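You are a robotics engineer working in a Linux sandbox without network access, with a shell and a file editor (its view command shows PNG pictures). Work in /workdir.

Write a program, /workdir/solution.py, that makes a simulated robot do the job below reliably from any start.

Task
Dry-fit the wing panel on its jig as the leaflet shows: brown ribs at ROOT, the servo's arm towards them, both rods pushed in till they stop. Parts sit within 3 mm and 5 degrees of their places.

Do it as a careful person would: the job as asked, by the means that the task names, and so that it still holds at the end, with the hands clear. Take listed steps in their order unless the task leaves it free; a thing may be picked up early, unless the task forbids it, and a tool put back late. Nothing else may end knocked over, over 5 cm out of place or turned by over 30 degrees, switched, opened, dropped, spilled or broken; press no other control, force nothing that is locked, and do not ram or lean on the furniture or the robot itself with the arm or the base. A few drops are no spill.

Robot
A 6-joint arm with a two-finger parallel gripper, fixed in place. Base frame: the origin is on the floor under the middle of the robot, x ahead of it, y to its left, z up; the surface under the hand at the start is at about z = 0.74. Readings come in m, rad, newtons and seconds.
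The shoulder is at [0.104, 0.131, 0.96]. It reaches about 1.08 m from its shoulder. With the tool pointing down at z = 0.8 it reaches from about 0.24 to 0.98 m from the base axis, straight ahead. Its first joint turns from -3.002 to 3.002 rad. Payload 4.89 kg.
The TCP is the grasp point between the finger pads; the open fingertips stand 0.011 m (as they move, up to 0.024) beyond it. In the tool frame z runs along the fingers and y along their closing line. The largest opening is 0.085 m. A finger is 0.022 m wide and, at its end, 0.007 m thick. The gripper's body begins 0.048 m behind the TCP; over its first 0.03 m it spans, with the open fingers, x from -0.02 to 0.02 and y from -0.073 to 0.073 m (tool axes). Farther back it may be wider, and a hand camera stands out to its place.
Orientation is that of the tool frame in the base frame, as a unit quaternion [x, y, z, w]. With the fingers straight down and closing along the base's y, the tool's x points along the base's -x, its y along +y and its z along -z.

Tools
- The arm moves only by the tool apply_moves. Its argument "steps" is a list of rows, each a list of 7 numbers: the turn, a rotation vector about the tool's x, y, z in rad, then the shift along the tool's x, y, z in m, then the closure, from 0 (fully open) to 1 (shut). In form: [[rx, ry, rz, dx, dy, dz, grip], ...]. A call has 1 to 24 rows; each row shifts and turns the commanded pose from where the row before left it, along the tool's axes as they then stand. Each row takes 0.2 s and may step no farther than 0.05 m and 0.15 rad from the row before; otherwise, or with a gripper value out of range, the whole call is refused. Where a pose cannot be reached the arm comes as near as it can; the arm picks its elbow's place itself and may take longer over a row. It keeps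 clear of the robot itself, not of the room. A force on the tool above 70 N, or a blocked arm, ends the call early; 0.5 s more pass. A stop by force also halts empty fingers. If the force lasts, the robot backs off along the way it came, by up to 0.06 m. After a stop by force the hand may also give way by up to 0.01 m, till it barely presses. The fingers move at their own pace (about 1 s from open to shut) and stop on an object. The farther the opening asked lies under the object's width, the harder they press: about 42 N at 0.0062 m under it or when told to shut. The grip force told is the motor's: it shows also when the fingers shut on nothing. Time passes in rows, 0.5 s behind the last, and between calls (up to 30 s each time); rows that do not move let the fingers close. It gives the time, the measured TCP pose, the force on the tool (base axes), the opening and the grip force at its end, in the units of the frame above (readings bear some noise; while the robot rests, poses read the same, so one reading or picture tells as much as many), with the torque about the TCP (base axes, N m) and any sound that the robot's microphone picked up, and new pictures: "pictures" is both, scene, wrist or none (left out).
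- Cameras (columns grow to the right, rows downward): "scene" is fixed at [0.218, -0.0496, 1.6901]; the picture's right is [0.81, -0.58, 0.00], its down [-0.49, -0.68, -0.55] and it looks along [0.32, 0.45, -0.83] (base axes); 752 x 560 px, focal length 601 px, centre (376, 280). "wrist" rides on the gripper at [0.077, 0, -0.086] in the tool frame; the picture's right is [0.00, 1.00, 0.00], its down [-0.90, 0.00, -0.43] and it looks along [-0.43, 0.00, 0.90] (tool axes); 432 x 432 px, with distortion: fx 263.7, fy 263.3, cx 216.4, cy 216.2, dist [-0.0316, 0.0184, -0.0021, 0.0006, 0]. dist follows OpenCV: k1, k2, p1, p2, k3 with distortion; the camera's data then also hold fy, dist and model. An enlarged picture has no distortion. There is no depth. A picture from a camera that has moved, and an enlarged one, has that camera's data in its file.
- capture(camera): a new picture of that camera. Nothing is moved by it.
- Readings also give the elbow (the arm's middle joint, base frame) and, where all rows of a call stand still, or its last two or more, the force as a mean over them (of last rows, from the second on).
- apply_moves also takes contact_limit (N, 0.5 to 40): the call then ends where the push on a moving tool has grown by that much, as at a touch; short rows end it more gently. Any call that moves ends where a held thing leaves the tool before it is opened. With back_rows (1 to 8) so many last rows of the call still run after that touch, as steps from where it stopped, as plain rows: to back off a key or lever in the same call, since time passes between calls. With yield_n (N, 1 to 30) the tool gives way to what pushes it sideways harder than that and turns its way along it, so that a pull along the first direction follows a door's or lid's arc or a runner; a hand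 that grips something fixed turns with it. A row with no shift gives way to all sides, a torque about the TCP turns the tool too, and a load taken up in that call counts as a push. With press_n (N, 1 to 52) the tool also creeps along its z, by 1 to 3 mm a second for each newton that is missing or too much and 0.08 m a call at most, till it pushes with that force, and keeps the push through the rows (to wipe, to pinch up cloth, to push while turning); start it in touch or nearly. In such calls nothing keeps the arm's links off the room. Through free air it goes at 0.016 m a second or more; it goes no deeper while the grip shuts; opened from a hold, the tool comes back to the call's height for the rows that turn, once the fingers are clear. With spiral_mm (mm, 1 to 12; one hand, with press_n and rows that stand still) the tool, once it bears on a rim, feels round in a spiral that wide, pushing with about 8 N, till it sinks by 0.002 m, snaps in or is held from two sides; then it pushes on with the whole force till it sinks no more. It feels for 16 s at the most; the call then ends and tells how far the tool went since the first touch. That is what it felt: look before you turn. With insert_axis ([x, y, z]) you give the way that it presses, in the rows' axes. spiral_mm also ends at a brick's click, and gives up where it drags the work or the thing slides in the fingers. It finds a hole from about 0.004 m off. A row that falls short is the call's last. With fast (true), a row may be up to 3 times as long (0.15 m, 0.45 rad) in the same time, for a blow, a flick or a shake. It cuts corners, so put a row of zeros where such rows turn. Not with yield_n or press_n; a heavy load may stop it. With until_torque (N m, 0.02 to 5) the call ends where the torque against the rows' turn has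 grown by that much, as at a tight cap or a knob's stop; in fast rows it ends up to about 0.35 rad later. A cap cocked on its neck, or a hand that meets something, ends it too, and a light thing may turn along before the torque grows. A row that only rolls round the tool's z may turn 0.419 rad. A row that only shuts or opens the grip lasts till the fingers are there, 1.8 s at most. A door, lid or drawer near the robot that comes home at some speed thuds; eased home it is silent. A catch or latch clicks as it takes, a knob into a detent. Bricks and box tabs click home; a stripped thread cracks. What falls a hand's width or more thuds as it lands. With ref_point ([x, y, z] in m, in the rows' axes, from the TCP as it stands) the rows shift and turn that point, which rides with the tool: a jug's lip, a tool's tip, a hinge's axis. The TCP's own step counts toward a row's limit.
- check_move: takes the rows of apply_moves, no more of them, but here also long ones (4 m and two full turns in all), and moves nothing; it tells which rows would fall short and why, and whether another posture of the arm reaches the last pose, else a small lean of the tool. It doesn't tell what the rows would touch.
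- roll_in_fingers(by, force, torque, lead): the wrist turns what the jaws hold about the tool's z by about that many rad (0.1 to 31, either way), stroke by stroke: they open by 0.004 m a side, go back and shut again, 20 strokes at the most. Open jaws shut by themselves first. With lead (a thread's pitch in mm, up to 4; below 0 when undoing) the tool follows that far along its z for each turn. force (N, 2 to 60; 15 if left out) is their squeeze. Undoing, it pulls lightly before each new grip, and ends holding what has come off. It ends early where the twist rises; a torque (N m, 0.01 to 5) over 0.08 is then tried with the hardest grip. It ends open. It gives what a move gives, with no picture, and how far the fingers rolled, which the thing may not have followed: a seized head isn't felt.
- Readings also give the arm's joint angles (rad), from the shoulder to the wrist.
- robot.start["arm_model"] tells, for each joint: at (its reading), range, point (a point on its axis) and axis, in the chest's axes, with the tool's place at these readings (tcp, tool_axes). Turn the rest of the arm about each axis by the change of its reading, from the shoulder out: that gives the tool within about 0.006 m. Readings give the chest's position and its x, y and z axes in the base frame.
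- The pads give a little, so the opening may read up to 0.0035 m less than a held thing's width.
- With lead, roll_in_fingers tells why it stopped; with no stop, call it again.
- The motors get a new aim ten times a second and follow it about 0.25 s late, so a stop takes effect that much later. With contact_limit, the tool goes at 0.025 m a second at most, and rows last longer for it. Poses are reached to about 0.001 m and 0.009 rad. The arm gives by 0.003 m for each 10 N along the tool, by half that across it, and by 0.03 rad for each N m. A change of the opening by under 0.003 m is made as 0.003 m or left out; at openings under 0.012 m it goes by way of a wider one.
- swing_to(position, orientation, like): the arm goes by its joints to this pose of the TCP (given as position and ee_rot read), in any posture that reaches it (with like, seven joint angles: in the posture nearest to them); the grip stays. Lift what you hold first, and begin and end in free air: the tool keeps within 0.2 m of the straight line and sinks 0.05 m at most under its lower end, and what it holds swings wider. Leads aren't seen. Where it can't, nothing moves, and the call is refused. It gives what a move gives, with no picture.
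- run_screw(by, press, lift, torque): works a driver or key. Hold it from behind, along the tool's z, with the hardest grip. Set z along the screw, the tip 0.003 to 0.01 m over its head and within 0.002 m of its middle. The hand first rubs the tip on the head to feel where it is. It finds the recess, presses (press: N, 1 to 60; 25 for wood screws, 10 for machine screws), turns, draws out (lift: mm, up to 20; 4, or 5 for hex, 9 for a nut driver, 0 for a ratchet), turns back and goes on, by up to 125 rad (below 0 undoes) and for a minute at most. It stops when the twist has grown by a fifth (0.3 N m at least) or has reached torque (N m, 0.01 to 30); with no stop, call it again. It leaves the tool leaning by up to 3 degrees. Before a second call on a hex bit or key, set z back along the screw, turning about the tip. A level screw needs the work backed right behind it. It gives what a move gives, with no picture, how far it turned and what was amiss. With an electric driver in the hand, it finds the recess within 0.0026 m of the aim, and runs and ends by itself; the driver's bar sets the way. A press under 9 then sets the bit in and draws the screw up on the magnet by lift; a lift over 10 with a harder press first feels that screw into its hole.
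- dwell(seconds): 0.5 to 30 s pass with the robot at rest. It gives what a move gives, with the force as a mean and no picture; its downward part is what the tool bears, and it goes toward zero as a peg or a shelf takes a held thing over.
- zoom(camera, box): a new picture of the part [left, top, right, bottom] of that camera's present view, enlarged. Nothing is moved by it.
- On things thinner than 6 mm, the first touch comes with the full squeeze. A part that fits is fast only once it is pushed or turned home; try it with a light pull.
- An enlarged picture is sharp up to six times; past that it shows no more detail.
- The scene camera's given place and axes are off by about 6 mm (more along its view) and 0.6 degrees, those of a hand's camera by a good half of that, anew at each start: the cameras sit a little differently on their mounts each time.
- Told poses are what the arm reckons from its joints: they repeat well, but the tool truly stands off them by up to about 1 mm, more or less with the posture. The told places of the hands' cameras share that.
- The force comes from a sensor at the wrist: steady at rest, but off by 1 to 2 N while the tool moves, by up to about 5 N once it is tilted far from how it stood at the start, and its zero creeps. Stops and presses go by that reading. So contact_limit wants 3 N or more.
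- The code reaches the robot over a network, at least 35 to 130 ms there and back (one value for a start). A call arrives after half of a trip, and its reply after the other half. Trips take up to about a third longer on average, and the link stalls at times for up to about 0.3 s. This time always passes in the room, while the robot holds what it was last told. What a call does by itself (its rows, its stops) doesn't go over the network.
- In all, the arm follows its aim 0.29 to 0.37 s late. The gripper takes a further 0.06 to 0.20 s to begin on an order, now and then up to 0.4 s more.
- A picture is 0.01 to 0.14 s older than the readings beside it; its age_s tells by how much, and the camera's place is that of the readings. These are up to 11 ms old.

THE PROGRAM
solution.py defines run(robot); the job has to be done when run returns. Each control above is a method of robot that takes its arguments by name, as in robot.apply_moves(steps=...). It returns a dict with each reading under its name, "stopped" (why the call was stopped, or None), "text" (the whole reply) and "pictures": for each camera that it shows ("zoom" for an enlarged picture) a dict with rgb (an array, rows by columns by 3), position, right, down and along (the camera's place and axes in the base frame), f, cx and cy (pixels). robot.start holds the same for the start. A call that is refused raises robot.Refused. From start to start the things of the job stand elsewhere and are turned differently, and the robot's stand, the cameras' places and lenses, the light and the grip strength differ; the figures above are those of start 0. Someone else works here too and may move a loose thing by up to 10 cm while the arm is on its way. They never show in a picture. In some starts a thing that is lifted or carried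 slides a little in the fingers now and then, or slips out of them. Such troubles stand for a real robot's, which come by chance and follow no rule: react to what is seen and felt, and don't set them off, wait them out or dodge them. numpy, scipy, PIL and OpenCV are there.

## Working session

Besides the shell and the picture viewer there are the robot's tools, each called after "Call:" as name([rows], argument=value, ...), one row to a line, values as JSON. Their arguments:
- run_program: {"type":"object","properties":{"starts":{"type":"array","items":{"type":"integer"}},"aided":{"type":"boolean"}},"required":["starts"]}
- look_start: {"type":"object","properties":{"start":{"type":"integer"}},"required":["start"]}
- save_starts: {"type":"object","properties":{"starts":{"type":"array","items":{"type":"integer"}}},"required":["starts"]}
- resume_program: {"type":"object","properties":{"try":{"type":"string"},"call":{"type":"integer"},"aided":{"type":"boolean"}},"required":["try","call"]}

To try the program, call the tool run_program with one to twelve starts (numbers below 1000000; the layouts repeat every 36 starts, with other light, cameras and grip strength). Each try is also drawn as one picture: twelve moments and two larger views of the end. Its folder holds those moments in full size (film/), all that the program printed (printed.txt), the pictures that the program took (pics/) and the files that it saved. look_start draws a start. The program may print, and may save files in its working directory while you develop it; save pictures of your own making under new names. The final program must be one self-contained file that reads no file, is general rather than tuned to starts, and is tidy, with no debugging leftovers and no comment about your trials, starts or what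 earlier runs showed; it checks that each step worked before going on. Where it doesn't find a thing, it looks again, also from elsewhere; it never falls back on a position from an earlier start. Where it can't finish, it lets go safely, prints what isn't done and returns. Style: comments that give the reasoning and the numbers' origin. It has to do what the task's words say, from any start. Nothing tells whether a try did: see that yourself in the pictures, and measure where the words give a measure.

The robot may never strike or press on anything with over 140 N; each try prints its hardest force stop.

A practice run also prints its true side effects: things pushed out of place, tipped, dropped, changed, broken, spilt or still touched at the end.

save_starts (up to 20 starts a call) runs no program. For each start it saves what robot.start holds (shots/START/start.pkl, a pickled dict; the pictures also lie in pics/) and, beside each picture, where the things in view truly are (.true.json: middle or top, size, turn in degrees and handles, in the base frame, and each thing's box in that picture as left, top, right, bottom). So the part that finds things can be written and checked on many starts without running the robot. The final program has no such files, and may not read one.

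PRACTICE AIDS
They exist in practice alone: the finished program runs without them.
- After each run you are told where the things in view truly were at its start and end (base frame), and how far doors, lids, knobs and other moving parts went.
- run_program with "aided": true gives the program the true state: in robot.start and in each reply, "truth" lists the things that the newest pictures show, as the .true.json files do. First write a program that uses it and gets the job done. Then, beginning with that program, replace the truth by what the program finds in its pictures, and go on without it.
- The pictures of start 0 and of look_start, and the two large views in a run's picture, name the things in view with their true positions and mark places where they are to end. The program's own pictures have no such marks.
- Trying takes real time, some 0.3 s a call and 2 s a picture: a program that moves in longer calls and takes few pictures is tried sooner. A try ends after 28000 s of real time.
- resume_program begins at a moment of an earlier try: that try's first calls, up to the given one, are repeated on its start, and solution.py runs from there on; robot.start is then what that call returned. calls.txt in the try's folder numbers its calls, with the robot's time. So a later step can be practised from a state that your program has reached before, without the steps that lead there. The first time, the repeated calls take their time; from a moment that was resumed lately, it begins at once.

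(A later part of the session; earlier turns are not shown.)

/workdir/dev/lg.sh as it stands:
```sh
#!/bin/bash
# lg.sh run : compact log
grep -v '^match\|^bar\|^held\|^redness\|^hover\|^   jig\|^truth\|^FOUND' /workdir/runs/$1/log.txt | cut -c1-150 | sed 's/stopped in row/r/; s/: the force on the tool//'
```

```bash
cd /workdir; for s in 53 36; do echo "## $s"; dev/lg.sh 023_start$s | uniq | awk '/no room/{if(k++>0)next} {print}' | head -64 | grep -v '^plan\|^grip None'; done; grep "left the tool" runs/023_*/moves.txt | cut -c1-150
```

```text
## 53
jig [576.72 330.79 756.65  -0.    -0.    -0.  ] 0.61
calibrate [575.21 330.79 758.07   0.     0.    -0.  ] 0.75 [-0.8  -0.58 -1.73  0.58  1.68  1.54]
===== slotted spar 55 86.95
seen 61 [  69.5 -262.7    1.3] h0 tilt 0 0.59 0.76898205 mis 426.7 TRUE slotted  [-0.39 -1.02  0.06] yaw 0.0 tilt 0
down r 14 0.32
seen 87 [-31.8  -0.1   6.6] h89 tilt 0 0.55 0.8204906 mis 0.5 TRUE slotted  [-0.41 -0.72  0.35] yaw 90.0 tilt 0
===== slotted spar 87 124.77
seen 93 [  45.4 -192.6  -15.6] h-176 tilt 87 0.60 0.7954129 mis inf TRUE slotted  [-0.37 -1.12 -0.15] yaw 3.0 tilt 90
seen 113 [-165.2    1.3  -15.8] h-90 tilt 87 0.55 0.8456572 mis inf TRUE slotted  [-0.05 -1.31 -0.36] yaw 90.0 tilt 90
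topple None 4.00
seen 141 [-164.9    1.   -11.1] h-90 tilt 0 0.62 0.8328812 mis 193.7 TRUE slotted  [-0.28 -1.04 -0.07] yaw 90.0 tilt 0
down r 13 0.10
seen 171 [28.3  0.1  6.9] h-90 tilt 0 0.54 0.7829677 mis 0.4 TRUE slotted  [-0.55 -0.84  0.08] yaw 90.0 tilt 0
===== leading edge strip 171 210.38
seen 177 [  69.7 -293.9    2.3] h0 tilt 0 0.51 0.8947705 mis 457.8 TRUE leading  [-0.53 -0.83  0.13] yaw 0.0 tilt 0
MISHAP the leading edge strip is not between the fingers
try [498.1  331.69 766.86] 0.33 0.9403782
seen 210 [-75.8   0.4   9.4] h-90 tilt 12 0.34 0.8874121 mis inf TRUE leading  [-0.41 -1.3  -0.55] yaw -90.0 tilt 12
seen 230 [-162.6    1.3   -9.7] h-90 tilt 0 0.47 0.9180461 mis 85.7 TRUE leading  [-0.59 -1.27 -0.43] yaw -90.0 tilt 0
down r 14 0.64
seen 256 [-76.8  -0.1   8.1] h-90 tilt 0 0.31 0.8692614 mis 0.2 TRUE leading  [-0.39 -0.83 -0.17] yaw -90.0 tilt 0
===== trailing edge strip 256 290.37
seen 262 [  69.7 -324.6    0.4] h179 tilt 3 0.52 0.7454399 mis 488.6 TRUE trailing [-0.5  -1.08  0.08] yaw 0.0 tilt 0
down r 14 0.43
try [476.14 332.49 740.57] 0.28 0.89892024
try [481.34 330.69 752.29] 0.25 0.91434014
seen 320 [-92.8  -0.5   0.1] h89 tilt 1 0.30 0.764166 mis 170.4 TRUE leading  [15.63 -0.43  7.8 ] yaw -90.0 tilt 0
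MISHAP there is no room for the fingers round the trailing edge strip
seen 327 [-93.1  -4.4   3.2] h-90 tilt 91 0.29 0.78230774 mis inf TRUE leading  [15.88  3.46  4.69] yaw -90.0 tilt 0
seen 334 [-93.1  -6.1  -1.8] h-90 tilt 0 0.27 0.74967957 mis 334.1 TRUE leading  [15.88  5.22  9.65] yaw -90.0 tilt 0
seen 341 [-93.1 -12.9  -1.7] h-90 tilt 0 0.27 0.74084604 mis 340.9 TRUE leading  [15.88 12.    9.62] yaw -90.0 tilt 0
seen 348 [-93.  -13.2  -1.9] h-90 tilt 0 0.28 0.7517034 mis 341.2 TRUE leading  [15.85 12.32  9.84] yaw -90.0 tilt 0
seen 355 [-93.  -13.9  -2.2] h-90 tilt 0 0.28 0.769722 mis 341.9 TRUE leading  [15.78 12.96 10.1 ] yaw -90.0 tilt 0
seen 362 [-93.2 -12.9  -1.7] h-90 tilt 0 0.28 0.758419 mis 340.9 TRUE leading  [15.96 12.03  9.62] yaw -90.0 tilt 0
seen 369 [-93.2 -16.4  -1.5] h-90 tilt 0 0.28 0.750183 mis 344.4 TRUE leading  [16.02 15.49  9.42] yaw -90.0 tilt 0
seen 376 [-93.  -15.1  -2.2] h-90 tilt 0 0.28 0.7336503 mis 343.1 TRUE leading  [15.79 14.16 10.06] yaw -90.0 tilt 0
seen 383 [-93.1 -13.2  -1.6] h-90 tilt 0 0.28 0.77024364 mis 341.2 TRUE leading  [15.91 12.26  9.45] yaw -90.0 tilt 0
seen 390 [-93.  -12.9  -1.7] h-90 tilt 0 0.28 0.7512107 mis 340.9 TRUE leading  [15.84 12.01  9.62] yaw -90.0 tilt 0
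seen 397 [-93.2 -15.2  -1.6] h-90 tilt 0 0.27 0.75860006 mis 343.2 TRUE leading  [16.04 14.28  9.49] yaw -90.0 tilt 0
seen 404 [-93.2 -13.1  -1.8] h-90 tilt 0 0.28 0.74439734 mis 341.1 TRUE leading  [16.01 12.19  9.7 ] yaw -90.0 tilt 0
seen 411 [-93.1 -13.4  -1.9] h-90 tilt 0 0.28 0.768366 mis 341.4 TRUE leading  [15.93 12.49  9.84] yaw -90.0 tilt 0
seen 418 [-92.9 -12.8  -1.1] h-90 tilt 0 0.27 0.7539675 mis 340.8 TRUE leading  [15.7 11.9  9. ] yaw -90.0 tilt 0
seen 425 [-93.1 -13.2  -1.8] h-90 tilt 0 0.28 0.7585075 mis 341.2 TRUE leading  [15.94 12.31  9.74] yaw -90.0 tilt 0
seen 432 [-93.2 -12.9  -1.6] h-90 tilt 1 0.28 0.7535006 mis 340.9 TRUE leading  [16.03 12.    9.51] yaw -90.0 tilt 0
seen 445 [-92.7  -0.4   0.1] h89 tilt 2 0.29 0.7761982 mis 170.2 TRUE leading  [15.46 -0.51  7.74] yaw -90.0 tilt 0
seen 452 [-92.8  -0.2   0.2] h89 tilt 3 0.29 0.7703066 mis 170.3 TRUE leading  [15.58 -0.73  7.67] yaw -90.0 tilt 0
seen 459 [-92.6  -0.6   0.1] h89 tilt 0 0.29 0.75928724 mis 170.1 TRUE leading  [15.41 -0.29  7.81] yaw -90.0 tilt 0
seen 466 [-92.7  -0.9  -0.2] h89 tilt 1 0.28 0.75288993 mis 170.2 TRUE leading  [15.44 -0.03  8.12] yaw -90.0 tilt 0
## 36
jig [576.81 424.42 754.45  -0.    -0.     0.  ] 0.59
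calibrate [574.57 429.97 758.07   0.    -0.     0.  ] 0.72 [ 3.61  0.13 -4.41  1.4   4.08  2.82]
===== slotted spar 55 79.40
seen 61 [ 128.6 -355.9   -2.7] h179 tilt 3 0.55 0.91395736 mis 518.3 TRUE slotted  [ 0.56 -0.2   0.61] yaw -1.0 tilt 3
down r 14 0.81
seen 93 [-31.5   0.1   6.7] h-89 tilt 0 0.46 0.8897013 mis 0.5 TRUE slotted  [-0.08 -0.09  0.28] yaw 90.0 tilt 0
===== slotted spar 93 120.03
seen 99 [   8.2 -208.1  -15.8] h171 tilt 91 0.65 0.94954914 mis inf TRUE slotted  [ 0.06 -0.9  -0.27] yaw -9.0 tilt 90
MISHAP the slotted spar is not between the fingers
try [582.17 221.01 743.54] 0.65 0.9306029
seen 131 [   7.4 -208.7  -15.7] h171 tilt 91 0.66 0.95089257 mis inf TRUE slotted  [ 0.85 -0.32 -0.4 ] yaw -9.0 tilt 90
topple None 6.80
seen 164 [-162.2  -18.1  -10.8] h-90 tilt 0 0.59 0.9580523 mis 191.1 TRUE slotted  [ 0.62  0.29 -0.17] yaw 90.0 tilt 0
down r 13 0.33
seen 188 [28.4  0.1  6.9] h-89 tilt 0 0.55 0.9252646 mis 0.4 TRUE slotted  [ 0.05 -0.11  0.04] yaw 90.0 tilt 0
===== leading edge strip 188 216.84
seen 194 [  68.9 -293.8    2.3] h0 tilt 0 0.51 0.9915596 mis 457.8 TRUE leading  [ 0.33 -0.23 -0.43] yaw 0.0 tilt 0
down r 11 2.93
press 2.78
down r 10 3.34
press 3.02
down r 11 3.14
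press 2.86
down r 9  5.56
press 5.24
down r 9  5.80
press 5.62
down r 11 4.57
press 3.38
MISHAP the leading edge strip will not go into its place
seen 282 [-165.4    0.4   -9.8] h90 tilt 0 0.50 0.97762895 mis 328.4 TRUE leading  [ 0.84 -0.25 -0.18] yaw 91.0 tilt 0
down r 14 0.39
seen 309 [-76.7  -0.    7.9] h-89 tilt 0 0.38 0.9893532 mis 0.4 TRUE leading  [0.14 0.1  0.02] yaw -90.0 tilt 0
===== trailing edge strip 309 324.27
seen 315 [  68.9 -324.5    0.1] h-179 tilt 3 0.61 0.9864731 mis 488.5 TRUE trailing [ 0.24 -0.49 -0.2 ] yaw 0.0 tilt 0
down r 14 0.77
seen 349 [77.4  0.5  5.8] h90 tilt 0 0.31 0.9592966 mis 0.5 TRUE trailing [ 0.03 -0.51  0.08] yaw -90.0 tilt 0
===== servo tray 349 363.43
seen 353 [164.2  70.2   0.5] h0 tilt 0 0.47 0.99335825 mis 166.2 TRUE trailing [-86.71 -70.27   5.37] yaw -90.0 tilt 0
down r 10 -0.22
seen 379 [-1.1 -0.1 14.6] h0 tilt 0 0.46 0.9927356 mis 0.9 TRUE slotted  [29.58  0.17 -7.63] yaw 90.0 tilt 0
===== servo 379 397.20
seen 383 [162.6 168.5  -5.3] h-99 tilt 0 0.31 0.8041431 mis 170.4 TRUE pale rib [-168.09   65.44    9.17] yaw -90.0 tilt 0
seen 403 [-164.3    0.6   -5.4] h89 tilt 1 0.34 0.8619414 mis 162.3 TRUE leading  [87.73 -0.44 13.41] yaw -90.0 tilt 0
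runs/023_start36/moves.txt:107 apply_moves 8 {'contact_limit': 10} t=148.4 [582.5 221.4 783.8] gap 0.0 F [ 0.2 -0.1 -0.1] T [ 0.02  0.04 -0.01] stoppe
runs/023_start42/moves.txt:352 apply_moves 13 {'contact_limit': 6} t=517.6 [409.1 374.2 827.9] gap 0.0 F [ 0.4 -0.2  0.6] T [ 0.03  0.04 -0.02] stoppe
```

```bash
cd /workdir; echo "## 38";  awk '/===== servo [0-9]/{n++} n>=1' runs/023_start38/log.txt | grep -v '^bar\|^   jig\|^truth\|^held' | head -22 | cut -c1-170; echo "## 42"; dev/lg.sh 023_start42 | awk '/===== brown/{n++} n>=1' | grep -v '^plan\|^grip None' | head -90 | awk '/^down/{printf "%s r%s:%s ",(p?"":"\n"),$3,$NF;p=1;next} /^press/{printf "P%s ",$2;next} {p=0;printf "\n%s",$0}'
```

```text
## 38
===== servo 218 231.13
match servo 0.31/0.91/44
match servo 0.31/0.91/46 0.31/0.91/46 0.20/0.10/0 0.19/0.22/2 0.20/0.07/0 0.16/0.02/0 0.18/0.09/0 0.17/0.16/0 0.14/0.09/0 0.14/0.34/0 0.17/0.32/1 0.19/0.28/1 0.17/0.09/0 
match servo 0.31/0.91/45
seen 222 [115.8 235.2  -5.3] h84 tilt 0 0.31 0.9091743 mis 264.5 TRUE pale rib [-121.87   -2.53    9.39] yaw -90.0 tilt 0
plan [690.7  613.74 769.11   0.     0.    84.1 ] 4.28 42.03 30.03
match servo 0.32/0.80/26
hover [-0.17  0.3  -0.08 -0.19 -0.    0.01]
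grip None 30.00 30.03 30.30 [-0.5 -0.3  0.4] [0.06 0.56 1.04]
match servo 0.21/0.16/1
match servo 0.24/0.14/1
match servo 0.13/0.16/0
match servo 0.15/0.15/0
down stopped in row 12: the force on the tool -0.66
match servo 0.34/0.37/16
match servo 0.34/0.38/17 0.34/0.40/18 0.20/0.05/0 0.18/0.20/0 0.24/0.14/1 0.16/0.29/0 0.34/0.14/5 0.21/0.20/2 0.13/0.29/0 0.23/0.19/2 0.18/0.04/0 0.17/0.13/0 0.20/0.28/2 
match servo 0.34/0.40/18
match servo 0.20/0.08/1 0.17/0.06/0 0.19/0.78/6 0.18/0.42/2
match servo 0.18/0.08/1 0.16/0.68/0 0.20/0.79/10 0.17/0.19/1
match servo 0.13/0.19/0 0.13/0.32/0 0.16/0.02/0 0.12/0.00/0
match servo 0.17/0.04/0 0.24/0.32/7 0.23/0.57/15 0.19/0.28/3 0.19/0.16/2 0.18/0.46/3 0.26/0.74/18 0.21/0.37/5 0.22/0.05/1 0.23/0.44/11 0.21/0.56/9 0.21/0.26/3 0.20/0.17/2
match servo 0.20/0.24/3 0.11/0.06/0 0.22/0.39/6 0.21/0.71/11 0.21/0.16/1 0.20/0.71/5 0.19/0.33/2 0.15/0.09/0 0.16/0.10/0 0.18/0.42/4 0.22/0.78/12 0.19/0.39/4 0.18/0.82/4 
## 42

===== brown rib 259 277.88
seen 264 [ -6.6 262.6   4.1] h0 tilt 0 0.59 0.96990174 mis 416.6 TRUE root rib [0.79 0.65 0.49] yaw -90.0 tilt 0
 r14:8.01 P8.03  r14:7.98 P7.92  r13:7.93 P7.87  r14:7.92 P7.95  r14:8.11 P8.12  r14:7.92 P7.81 
MISHAP the brown rib will not go into its place
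try [398.83 378.97 741.82] 0.58 0.7755095
seen 369 [-175.7   -0.   -16. ] h91 tilt 89 0.57 0.5930029 mis inf TRUE root rib [0.18 0.18 0.19] yaw -91.0 tilt 90
topple None 3.60
seen 396 [-165.    -1.5   -4.2] h89 tilt 0 0.63 0.90130794 mis 241.0 TRUE root rib [0.38 0.64 0.39] yaw 0.0 tilt 0
 r21:0.02 
seen 421 [   1.  -153.9   13.8] h0 tilt 0 0.52 0.96111 mis 0.5 TRUE root rib [0.51 0.23 0.51] yaw -90.0 tilt 0
===== brown rib 421 498.77
try [569.87 754.   782.83] 0.42 0.77097154
try [568.63 757.54 760.13] 0.61 0.96842384
seen 483 [ -6.5 378.4   4.5] h0 tilt 0 0.58 0.92549336 mis 488.5 TRUE root rib [0.6  0.84 0.1 ] yaw -90.0 tilt 0
 r22:0.28 
seen 512 [   0.3 -109.7   13.9] h0 tilt 0 0.52 0.9508551 mis 0.3 TRUE root rib [ 1.18 -0.02  0.46] yaw -90.0 tilt 0
===== pale rib 512 594.84
seen 517 [ -6.5 233.9   3.6] h0 tilt 0 0.59 0.90997756 mis 300.0 TRUE pale rib [0.76 0.34 0.96] yaw -90.0 tilt 0
 r22:-0.55 
seen 548 [  0.7 -65.5  13.9] h0 tilt 0 0.49 0.91713667 mis 0.7 TRUE pale rib [0.72 0.78 0.45] yaw -90.0 tilt 0
===== pale rib 548 641.52
seen 554 [ -6.3 320.3   4.2] h0 tilt 0 0.55 0.89254045 mis 342.3 TRUE pale rib [0.49 0.96 0.42] yaw -90.0 tilt 0
 r10:12.02  r12:9.77  r9:12.13  r10:12.24  r7:14.18  r12:9.50 
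MISHAP the pale rib will not go into its place
seen 627 [-164.9   -1.1   -4.4] h89 tilt 0 0.57 0.934293 mis 240.9 TRUE pale rib [0.33 0.26 0.57] yaw 0.0 tilt 0
 r8:14.30  r21:1.71 
seen 666 [  1.2 -22.   13.8] h0 tilt 0 0.47 0.91274834 mis 0.7 TRUE pale rib [0.2  0.29 0.59] yaw -90.0 tilt 0
===== pale rib 666 810.10
seen 672 [ -6.4 349.4   4.3] h0 tilt 0 0.57 0.9417244 mis 327.4 TRUE pale rib [0.52 0.9  0.29] yaw -90.0 tilt 0
 r22:-0.01 
seen 697 [ 0.4 22.4 13.7] h0 tilt 0 0.49 0.91210896 mis 0.5 TRUE pale rib [ 1.03 -0.08  0.71] yaw -90.0 tilt 0
===== pale rib 697 850.33
try [568.41 786.81 761.21] 0.56 0.89166546
seen 729 [ -6.6 407.4   4.3] h0 tilt 0 0.59 0.92986864 mis 341.5 TRUE pale rib [0.66 0.87 0.38] yaw -90.0 tilt 0
 r21:0.21 
seen 756 [ 0.2 66.  14.2] h0 tilt 0 0.45 0.9382012 mis 0.3 TRUE pale rib [1.13 0.29 0.27] yaw -90.0 tilt 0
===== pale rib 756 921.57
try [556.76 828.02 742.78] 0.24 0.34200513
try [514.81 814.71 798.04] 0.42 0.18535353
try [511.55 816.01 760.45] 0.29 0.20252016
try [511.46 815.79 766.45] 0.29 0.20127678
try [517.42 815.94 758.25] 0.51 0.442673
try [514.85 816.03 773.93] 0.46 0.23917916
try [566.31 827.37 741.53] 0.27 0.36817265
try [512.02 816.12 791.58] 0.45 0.2030109
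try [559.75 827.63 760.41] 0.23 0.35138726
TROUBLE no further pale rib is to be seen
```

```bash
cd /workdir; wc -l src/*.py dev/*.py; cat src/00_head.py src/10_shapes.py src/15_kinds.py
```

```text
    77 src/00_head.py
   196 src/10_shapes.py
   175 src/15_kinds.py
   199 src/20_hand.py
   182 src/30_fit.py
   188 src/40_search.py
   306 src/50_bench.py
    88 src/60_grip.py
   348 src/70_job.py
    15 dev/ba0.py
    85 dev/ba1.py
    39 dev/dbg.py
     2 dev/ed.py
    60 dev/lib0.py
    30 dev/meas.py
    27 dev/meas2.py
    10 dev/mont.py
    23 dev/o_col.py
     6 dev/o_jig.py
    12 dev/o_ov.py
    19 dev/o_rod.py
    14 dev/o_search.py
    24 dev/o_servo.py
    48 dev/off.py
    13 dev/reach.py
    13 dev/t_look.py
    21 dev/t_noise.py
    11 dev/t_reach.py
    19 dev/t_run.py
    23 dev/t_survey.py
  2273 total
"""Dry-fit the wing panel on its jig, in the order of the leaflet.

Lengths are in mm and poses are 4 x 4 matrices; metres appear only at the robot's controls.
"""
import itertools
from dataclasses import dataclass

import cv2
import numpy as np
from scipy.spatial.transform import Rotation


class Trouble(Exception):
    """The job can't go on; the message says what was seen or felt."""


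class Mishap(Trouble):
    """A step did not work out, but is worth another try."""


# ---------------------------------------------------------------------------------------------
# Poses
# ---------------------------------------------------------------------------------------------

def frame(axes=np.eye(3), origin=(0, 0, 0)):
    pose = np.eye(4)
    pose[:3, :3], pose[:3, 3] = axes, origin
    return pose


def shift(x=0.0, y=0.0, z=0.0):
    return frame(origin=(x, y, z))


def turn(axis, degrees):
    return frame(Rotation.from_euler(axis, degrees, degrees=True).as_matrix())


def inverse(pose):
    return frame(pose[:3, :3].T, -pose[:3, :3].T @ pose[:3, 3])


def carry(pose, points):
    """The points, given in the pose's own axes, in the axes that the pose is given in."""
    return np.asarray(points, float) @ pose[:3, :3].T + pose[:3, 3]


def to_vector(pose):
    """A pose as six numbers: its shift (mm) and its rotation vector (rad)."""
    return np.r_[pose[:3, 3], Rotation.from_matrix(pose[:3, :3]).as_rotvec()]


def from_vector(vector):
    return frame(Rotation.from_rotvec(vector[3:]).as_matrix(), vector[:3])


def blend(start, end, share):
    return start @ from_vector(share * to_vector(inverse(start) @ end))


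def heading(pose):
    """The direction of the pose's x axis seen from above, in degrees."""
    return np.degrees(np.arctan2(pose[1, 0], pose[0, 0]))


def unit(vectors):
    return vectors / np.maximum(np.linalg.norm(vectors, axis=-1, keepdims=True), 1e-9)


def wrap(degrees):
    return (degrees + 180) % 360 - 180


# The tool with its fingers straight down, closing along y, and the camera on the -x side.
DOWN = frame(np.diag([-1.0, 1.0, -1.0]))


# ---------------------------------------------------------------------------------------------
# Solids
# ---------------------------------------------------------------------------------------------

def box(xs, ys, zs):
    """A cell: eight corners, with x changing slowest and z fastest."""
    return np.array(list(itertools.product(xs, ys, zs)), float)


def slabs(top, bottom, ys):
    """Cells of a plate between two outlines z(x), given as corner lists; it spans ys."""
    cells = []
    breaks = np.unique([x for x, _ in [*top, *bottom]])
    for left, right in zip(breaks, breaks[1:]):
        # Read a hair inside the slab, since an outline may jump at a break.
        cells.append([(x, y, np.interp(inside, *np.transpose(outline)))
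                      for x, inside in ((left, left + 1e-6), (right, right - 1e-6))
                      for y in ys for outline in (bottom, top)])
    return list(np.array(cells))


def bar(top, bottom, xs):
    """Cells of a bar along x whose section lies between two outlines z(y)."""
    return [cell.reshape(2, 2, 2, 3).transpose(1, 0, 2, 3).reshape(8, 3)[:, [1, 0, 2]]
            for cell in slabs(top, bottom, xs)]


def notch(middle, width, rim, floor, bevel=(0, 0)):
    """Outline corners of a notch cut from the level rim to the level floor."""
    half, knee = width / 2, rim + np.sign(floor - rim) * bevel[1]
    side = [(half + bevel[0], rim), (half, knee), (half, floor)]
    return [(middle - x, z) for x, z in side] + [(middle + x, z) for x, z in side[::-1]]


class Solid:
    """A body made of convex six-sided cells, with sample points along its edges."""

    FACES = np.array([(0, 1, 3, 2), (4, 5, 7, 6), (0, 1, 5, 4), (2, 3, 7, 6), (0, 2, 6, 4),
                      (1, 3, 7, 5)])
    EDGES = [(a, a | bit) for a in range(8) for bit in (1, 2, 4) if not a & bit]

    def __init__(self, cells, spacing=3.0, smooth=False):
        self.smooth = smooth            # its facets stand for a round surface
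        self.cells = np.array(cells, float)
        self.corners = self.cells.reshape(-1, 3)
        self.low, self.high = self.corners.min(0), self.corners.max(0)
        self.size, self.middle = self.high - self.low, (self.high + self.low) / 2
        self.extremes = box(*zip(self.low, self.high))
        quads = self.cells[:, self.FACES]
        normals = unit(np.cross(quads[:, :, 2] - quads[:, :, 0], quads[:, :, 3] - quads[:, :, 1]))
        outward = quads.mean(2) - self.cells.mean(1)[:, None]
        self.normals = normals * np.sign((normals * outward).sum(-1, keepdims=True))
        self.offsets = (self.normals * quads.mean(2)).sum(-1)
        self.points, self.tangents = self._edge_samples(spacing)

    def _heights(self, points):
        """Height of each point over each face of each cell."""
        flat = points @ self.normals.reshape(-1, 3).T - self.offsets.ravel()
        return flat.reshape(len(points), len(self.cells), 6)

    def distance(self, points):
        """Distance from the surface, negative inside (a little short beside edges)."""
        return self._heights(points).max(2).min(1)

    def clearance(self, points, most):
        """The least distance of any of the points, or most if they are all farther off."""
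        near = points[((points > self.low - most) & (points < self.high + most)).all(1)]
        return self.distance(near).min(initial=most)

    def core(self):
        """Points well inside the body, spread all over its length."""
        points = self.middle + (self.points - self.middle) * (0.97, 0.4, 0.85)
        return points[self.distance(points) < 0]

    def centroid(self):
        grid = np.random.default_rng(0).uniform(self.low, self.high, (4000, 3))
        return grid[self.distance(grid) < 0].mean(0)

    def blocks(self, points, eye):
        """Whether the body stands between each point and the eye."""
        start = self._heights(points)
        rate = self._heights(eye[None]) - start
        crossing = -start / np.where(np.abs(rate) < 1e-9, 1e-9, rate)
        enter = np.where(rate <= -1e-9, crossing, 0).max(2)
        leave = np.where(rate > -1e-9, crossing, 1).min(2)
        return (np.maximum(enter, 0) < np.minimum(leave, 1)).any(1)

    def _edge_samples(self, spacing):
        """Points a hair outside the body's creases; seams between cells are left out."""
        points, tangents = [], []
        for cell, (a, b) in itertools.product(self.cells, self.EDGES):
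            length = np.linalg.norm(cell[b] - cell[a])
            if length > 0.9:
                count = int(np.ceil(min(length / spacing + 1, length / 1.2)))
                shares = (np.arange(count) + 0.5) / count
                points.extend(cell[a] + np.outer(shares, cell[b] - cell[a]))
                tangents.extend([(cell[b] - cell[a]) / length] * count)
        _, first = np.unique(np.round(points, 2) + 0.0, axis=0, return_index=True)
        points, tangents = np.array(points)[first], np.array(tangents)[first]
        # On a flat face just half of a small ring round the point is free of material.
        across = unit(np.cross(tangents, (0.31, 0.52, 0.79)))
        ring = [np.cos(a) * across + np.sin(a) * np.cross(tangents, across)
                for a in np.arange(32) * np.pi / 16]
        free = np.array([self.distance(points + 0.02 * way) > 0 for way in ring])
        crease = (free.sum(0) != 16) & free.any(0)
        outward = unit((free[..., None] * ring).sum(0))
        return (points + 0.02 * outward)[crease], tangents[crease]


# ---------------------------------------------------------------------------------------------
# The kit, as measured in close pictures of it
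# ---------------------------------------------------------------------------------------------
# The jig's axes: x from the leading to the trailing edge, y from ROOT to TIP, z up from the
# middle of its top. Every part has its length along x, is gripped across y, and stands on z = 0.

BOARD = (200, 360, 18)
STATIONS = np.arange(-154, 155, 44)             # y of the ribs, ROOT first
SPAR_LINES = (-32, 28)                          # x of the two spars
LEADING_LINE, TRAILING_LINE = -77, 77.5         # x of the edge strips' middles
STRIP_END = 164                                 # half the length of spars and strips
TOP_SPAR_FLOORS = (21.2, 16)                    # z of the ribs' two top notches
ROD_HOLES = ((-18, 13), (45, 9.5))              # x and z of the brown ribs' holes
ROD_LENGTH = 130
SLOT_BEVEL = (1.2, 2)
RIB_BOTTOM = [(-75, 0), *notch(-32, 4.5, 0, 7.2, SLOT_BEVEL), *notch(28, 4.5, 0, 7.2, SLOT_BEVEL),
              (76, 0)]
RIB_TOP = [(-75, 13.5), (-71.5, 16), (-60, 21.5), (-45, 26), (-36.4, 27), (-35.3, 25),
           (-35.3, 21.2), (-28.7, 21.2), (-28.7, 26), (-27.6, 28), (-4, 27), (23.6, 22.8),
           (24.7, 20.8), (24.7, 16), (31.3, 16), (31.3, 19), (32.4, 21), (56, 16), (76, 10)]
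PLATE_TOP = [(-75, 18), (-71, 27), (-62, 33), (-44, 36), (36, 36), (62, 32), (72, 25), (76, 16)]


def slotted_spar_solid():
    cuts = sorted([(y, 4.5, 14, 6.8, SLOT_BEVEL) for y in STATIONS] + [(0, 14.6, 14, 10, (0.9, 2))])
    top = [(-STRIP_END, 14), *[corner for cut in cuts for corner in notch(*cut)], (STRIP_END, 14)]
    return Solid(slabs(top, [(-STRIP_END, 0), (STRIP_END, 0)], (-2, 2)), 5)


def edge_strip_solid(back, front):
    """A strip from two sections: the whole back, and the front that is notched for the ribs."""
    def piece(top, xs):
        return bar(top, [(top[0][0], 0), (top[-1][0], 0)], xs)
    ends = np.sort(np.r_[-STRIP_END, STATIONS - 2.6, STATIONS + 2.6, STRIP_END]).reshape(-1, 2)
    return Solid(piece(back, (-STRIP_END, STRIP_END)) + [c for xs in ends for c in piece(front, xs)], 5)


def tray_solid():
    cells = [box((-27.7, 27.7), (-15.5, 15.5), (0, 3)), box((-32, -27.7), (-7, 7), (0, 3)),
             box((27.7, 32), (-7, 7), (0, 3))]
    for sx, sy in itertools.product((-1, 1), repeat=2):
        cells += [box((15.3 * sx, 18.3 * sx), (6.3 * sy, 12.3 * sy), (3, 8.5)),
                  box((11.8 * sx, 17.8 * sx), (12.3 * sy, 15.3 * sy), (3, 8.5))]
    return Solid(cells)


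def servo_solid():
    """The case, its label, and the arm that stands up beside its +x face."""
    arm = [(x, 4 + side * half, z) for x in (13.6, 15.6) for side in (-1, 1)
           for half, z in ((3, 4), (2, 26.5))]
    return Solid([box((-12, 12), (-15, 15), (0, 11)), box((-9, 9), (-9, 9), (11, 11.05)), arm], 2)


def rod_solid(diameter):
    """A rod as a bar of 14 sides."""
    angles = np.linspace(np.pi, 0, 8) * 0.998 + 0.003
    top = np.c_[np.cos(angles), 1 + np.sin(angles)] * diameter / 2
    bottom = np.c_[top[:, 0], diameter - top[:, 1]]
    return Solid(bar(top, bottom, (-ROD_LENGTH / 2, ROD_LENGTH / 2)), 3, smooth=True)


def jig_solid():
    """The board with its guide pegs: a pair on each strip at y = +-88, and a stop at each end."""
    cells = [box((-BOARD[0] / 2, BOARD[0] / 2), (-BOARD[1] / 2, BOARD[1] / 2), (-BOARD[2], 0))]
    for x, width in ((LEADING_LINE, 14), (SPAR_LINES[0], 4), (SPAR_LINES[1], 4), (TRAILING_LINE, 13)):
        for sx, sy in itertools.product((-1, 1), repeat=2):
            face = x + sx * (width / 2 + 0.4)
            cells.append(box((face, face + 3.8 * sx), (81 * sy, 95 * sy), (0, 6)))
        cells += [box((x - 4, x + 4), (164.4 * sy, 168.4 * sy), (0, 8)) for sy in (-1, 1)]
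    return Solid(cells)


def printed_lines():
    """Points and directions along the parts' outlines that are printed on the jig."""
    long_lines = np.array([-84, -70.2, -33.85, -30.15, 26.15, 29.85, 71.15, 84])
    cross_lines = np.r_[STATIONS - 1.88, STATIONS + 1.88]
    samples = [(x, y, 0, 0, 1, 0) for x in long_lines for y in np.arange(-160, 161, 4)
               if np.abs(cross_lines - y).min() > 3]
    samples += [(x, y, 0, 1, 0, 0) for y in cross_lines for x in np.arange(-66, 68, 4)
                if np.abs(long_lines - x).min() > 3]
    return np.hsplit(np.array(samples, float), 2)


JIG, JIG_LINES = jig_solid(), printed_lines()
BARE_BOARD = Solid(JIG.cells[:1], 8)


# A colour is three logarithms: red over green, blue over green, and brightness, each against the
# jig's white. A thing's colours are a path from its lit faces to its shaded ones.
WHITE = [(0, 0, 0.2), (0, -0.03, -0.7)]
FIXTURE = [(-0.03, 0.09, -0.9), (-0.05, 0.05, -1.9)]
SERVO_LABEL = [(0.75, 0, -0.5), (1.25, -0.2, -0.9)]


CRADLE, CRADLE_PITCH = (120, 50), 34            # the rods' holder, and the rods' distance in it
QUARTER_TURNS = [frame(axes) for axes in Rotation.create_group("O").as_matrix()]


@dataclass(eq=False)
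class Kind:
    """A kind of part."""
    name: str
    solid: Solid
    colours: list
    places: list                    # its poses on the jig
    entry: float                    # how far over its place it can first touch something
    depths: tuple                   # how far the fingertips go down past its top, best first
    stations: tuple = (0,)          # where along it the fingers may hold
    sides: tuple = ()               # the turns that lay it on another side than its foot
    symmetric: bool = False         # whether it is the same end for end
    patches: list = None            # pairs of points and the colours that they show

    def __post_init__(self):
        if not self.patches:
            core = self.solid.core()
            pieces = np.array_split(core[np.argsort(core[:, 0])], 1 + int(self.solid.size[0] / 100))
            self.patches = [(piece, self.colours) for piece in pieces]

    @property
    def rod(self):
        return self.solid.smooth

    @property
    def leanings(self):
        """Turns at which it may lean on something."""
        if self.solid.size[0] < 100:
            return [turn(axis, degrees) for axis in "xy" for degrees in (-25, 25)]
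        return [turn("x", degrees) for degrees in (-60, -30, 30, 60) if self.sides]

    def laid(self, ground, lies):
        """Its poses with its middle over the ground frame's origin: in each of the lies, and
        each way round that looks much the same from afar."""
        poses = []
        for lie in lies:
            pose = lie @ shift(*-self.solid.middle)
            pose = shift(z=-carry(pose, self.solid.corners)[:, 2].min()) @ pose
            ways = (0, 90, 180, 270) if self.solid.size[0] < 1.5 * self.solid.size[1] else (0, 180)
            ways = (0,) if self.symmetric and abs(lie[2, 2]) > 0.5 else ways
            poses += [ground @ turn("z", way) @ pose for way in ways]
        return poses


def make_kit():
    """The kinds of parts, in the order in which the leaflet fits them."""
    spanwise = turn("z", -90)
    strip = dict(entry=8, stations=np.arange(-128, 129, 8))
    left, right, over = [turn("x", degrees) for degrees in (90, -90, 180)]
    edge = dict(strip, sides=(left, right, over))
    rib = dict(entry=16, depths=(12, 8), stations=np.arange(-50, 51, 5), sides=(left, right))
    rib_solid = Solid(slabs(RIB_TOP, RIB_BOTTOM, (-2, 2)))
    leading = edge_strip_solid([(-7, 6), (-5.5, 9.7), (-2, 12.7), (1.4, 14)], [(1.4, 14), (7, 16)])
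    trailing = edge_strip_solid([(-6.5, 9), (0.9, 10.4)], [(0.9, 10.4), (6.5, 11.5)])
    servo_patches = [(box((-7, 7), (-7, 7), (11, 11)), SERVO_LABEL),
                     (np.linspace((14.6, 4, 16), (14.6, 4, 26), 8), WHITE)]
    kit = [
        Kind("slotted spar", slotted_spar_solid(),
             [(0.27, -0.41, -0.4), (0.25, -0.45, -1.2), (0.24, -0.2, -0.95)],
             [shift(x) @ spanwise for x in SPAR_LINES],
             depths=(10, 7), sides=(left,), symmetric=True, **strip),
        Kind("leading edge strip", leading, [(0.1, -0.19, 0.05), (0.09, -0.28, -0.7)],
             [shift(LEADING_LINE) @ spanwise], depths=(14.5,), **edge),
        Kind("trailing edge strip", trailing, WHITE,
             [shift(TRAILING_LINE) @ turn("z", 90)], depths=(9.5,), **edge),
        Kind("servo tray", tray_solid(), [(-0.38, 0.42, -0.45), (-0.5, 0.5, -1.2)],
             [shift(-2, 0, 10)], entry=4, depths=(5, 2.5), sides=(over,), symmetric=True),
        Kind("servo", servo_solid(), [(-0.03, 0, -2.2), (0.03, 0, -1.2), *SERVO_LABEL, *WHITE],
             [shift(-2, 0, 13) @ spanwise], entry=5.5, depths=(4.6,), patches=servo_patches,
             sides=(left, right, turn("y", 90), turn("y", -90), turn("y", 149))),
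        Kind("brown rib", rib_solid, [(0.26, -0.21, -0.9), (0.37, -0.43, -1.7)],
             [shift(0, y) for y in STATIONS[:2]], **rib),
        Kind("pale rib", rib_solid, [(0.21, -0.38, -0.35), (0.18, -0.42, -1.1)],
             [shift(0, y) for y in STATIONS[2:7]], **rib),
        Kind("tip plate", Solid(slabs(PLATE_TOP, RIB_BOTTOM, (-2, 2))),
             [(0.28, -0.8, -0.4), (0.33, -1.7, -0.9)], [shift(0, STATIONS[7])], **rib),
        # A top spar is aimed to end 1 mm short of the tip plate.
        Kind("top spar", Solid([box((-156, 156), (-3, 3), (0, 6))], 5),
             [(0.49, -0.24, -0.4), (0.53, -0.3, -1.1)],
             [shift(x, -5, z) @ spanwise for x, z in zip(SPAR_LINES, TOP_SPAR_FLOORS)],
             depths=(10, 4.8), symmetric=True, **strip),
    ]
    # A rod stops on the first pale rib, which has no holes. It is held 42 mm from its tail,
    # clear of the cradle's posts, which stand 15 to 28 mm from each end.
    middle = STATIONS[2] - 2 - ROD_LENGTH / 2
    rods = (("black rod", 8, [(-0.02, 0.07, -0.7), (-0.02, 0.02, -1.9)]),
            ("steel rod", 6, [(-0.01, 0.02, 0.2), (-0.06, -0.02, -0.9)]))
    for (name, diameter, colours), (x, z) in zip(rods, ROD_HOLES):
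        kit.append(Kind(name, rod_solid(diameter), colours,
                        [shift(x, middle, z - diameter / 2) @ spanwise], entry=0,
                        depths=(diameter / 2 + 6, diameter - 0.8), stations=(-23, 23), symmetric=True))
    return kit


@dataclass(eq=False)
class Part:
    """A part as last seen, with the shares of its edges and of its colours that showed."""
    kind: Kind
    pose: np.ndarray
    edges: float
    colour: float
    place: np.ndarray = None        # its place on the jig, once it sits there

    @property
    def middle(self):
        return carry(self.pose, self.kind.solid.middle)

    @property
    def corners(self):
        return carry(self.pose, self.kind.solid.extremes)

    @property
    def bearing(self):
        """A frame at its middle, with x along its length and y level. A slope of under 4 mm from
        end to end is only the scatter of a fit."""
        along = self.pose[:3, 0] if abs(self.pose[2, 0]) < 0.7 else self.pose[:3, 1]
        along = unit(along * (1, 1, abs(along[2]) * self.kind.solid.size[0] > 4))
        across = unit(np.cross((0, 0, 1), along))
        return frame(np.transpose([along, across, np.cross(along, across)]), self.middle)

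    @property
    def lie(self):
        """The quarter turn on which it lies."""
        axes = (inverse(self.bearing) @ self.pose)[:3, :3]
        return max(QUARTER_TURNS, key=lambda quarter: (quarter[:3, :3] * axes).sum())

    @property
    def upright(self):
        return self.pose[2, 2] > 0.9

    @property
    def squared(self):
        """Its pose without tilts of under 12 degrees, which the fingers' pads take out anyway."""
        pose = self.bearing @ self.lie @ shift(*-self.kind.solid.middle)
        return pose if pose[:3, 2] @ self.pose[:3, 2] > np.cos(np.radians(12)) else self.pose

    @property
    def ground(self):
        """Its bearing, lowered to its underside."""
        return self.bearing @ shift(z=carry(inverse(self.bearing), self.corners)[:, 2].min())

    @property
    def score(self):
        return self.edges * self.colour

    @property
    def sure(self):
        """True parts show 0.3 to 0.8 of their edges and 0.7 to 1 of their colours."""
        return self.edges > 0.2 and self.colour > 0.5

    def overlaps(self, other):
        """Whether this sighting claims the other part's spot. It may lie on a fitted part."""
        heights = [part.corners[:, 2] for part in (self, other)]
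        shared = min(map(max, heights)) - max(map(min, heights))
        if shared < (-6 if other.place is None else 3):
            return False
        for one, two in ((self, other), (other, self)):
            axis = carry(one.bearing, np.linspace((-0.5, 0, 0), (0.5, 0, 0), 20) * one.kind.solid.size)
            outline = cv2.convexHull(two.corners[:, :2].astype(np.float32))
            if np.mean([cv2.pointPolygonTest(outline, point[:2], True) > -2 for point in axis]) > 0.4:
                return True
        return False
```

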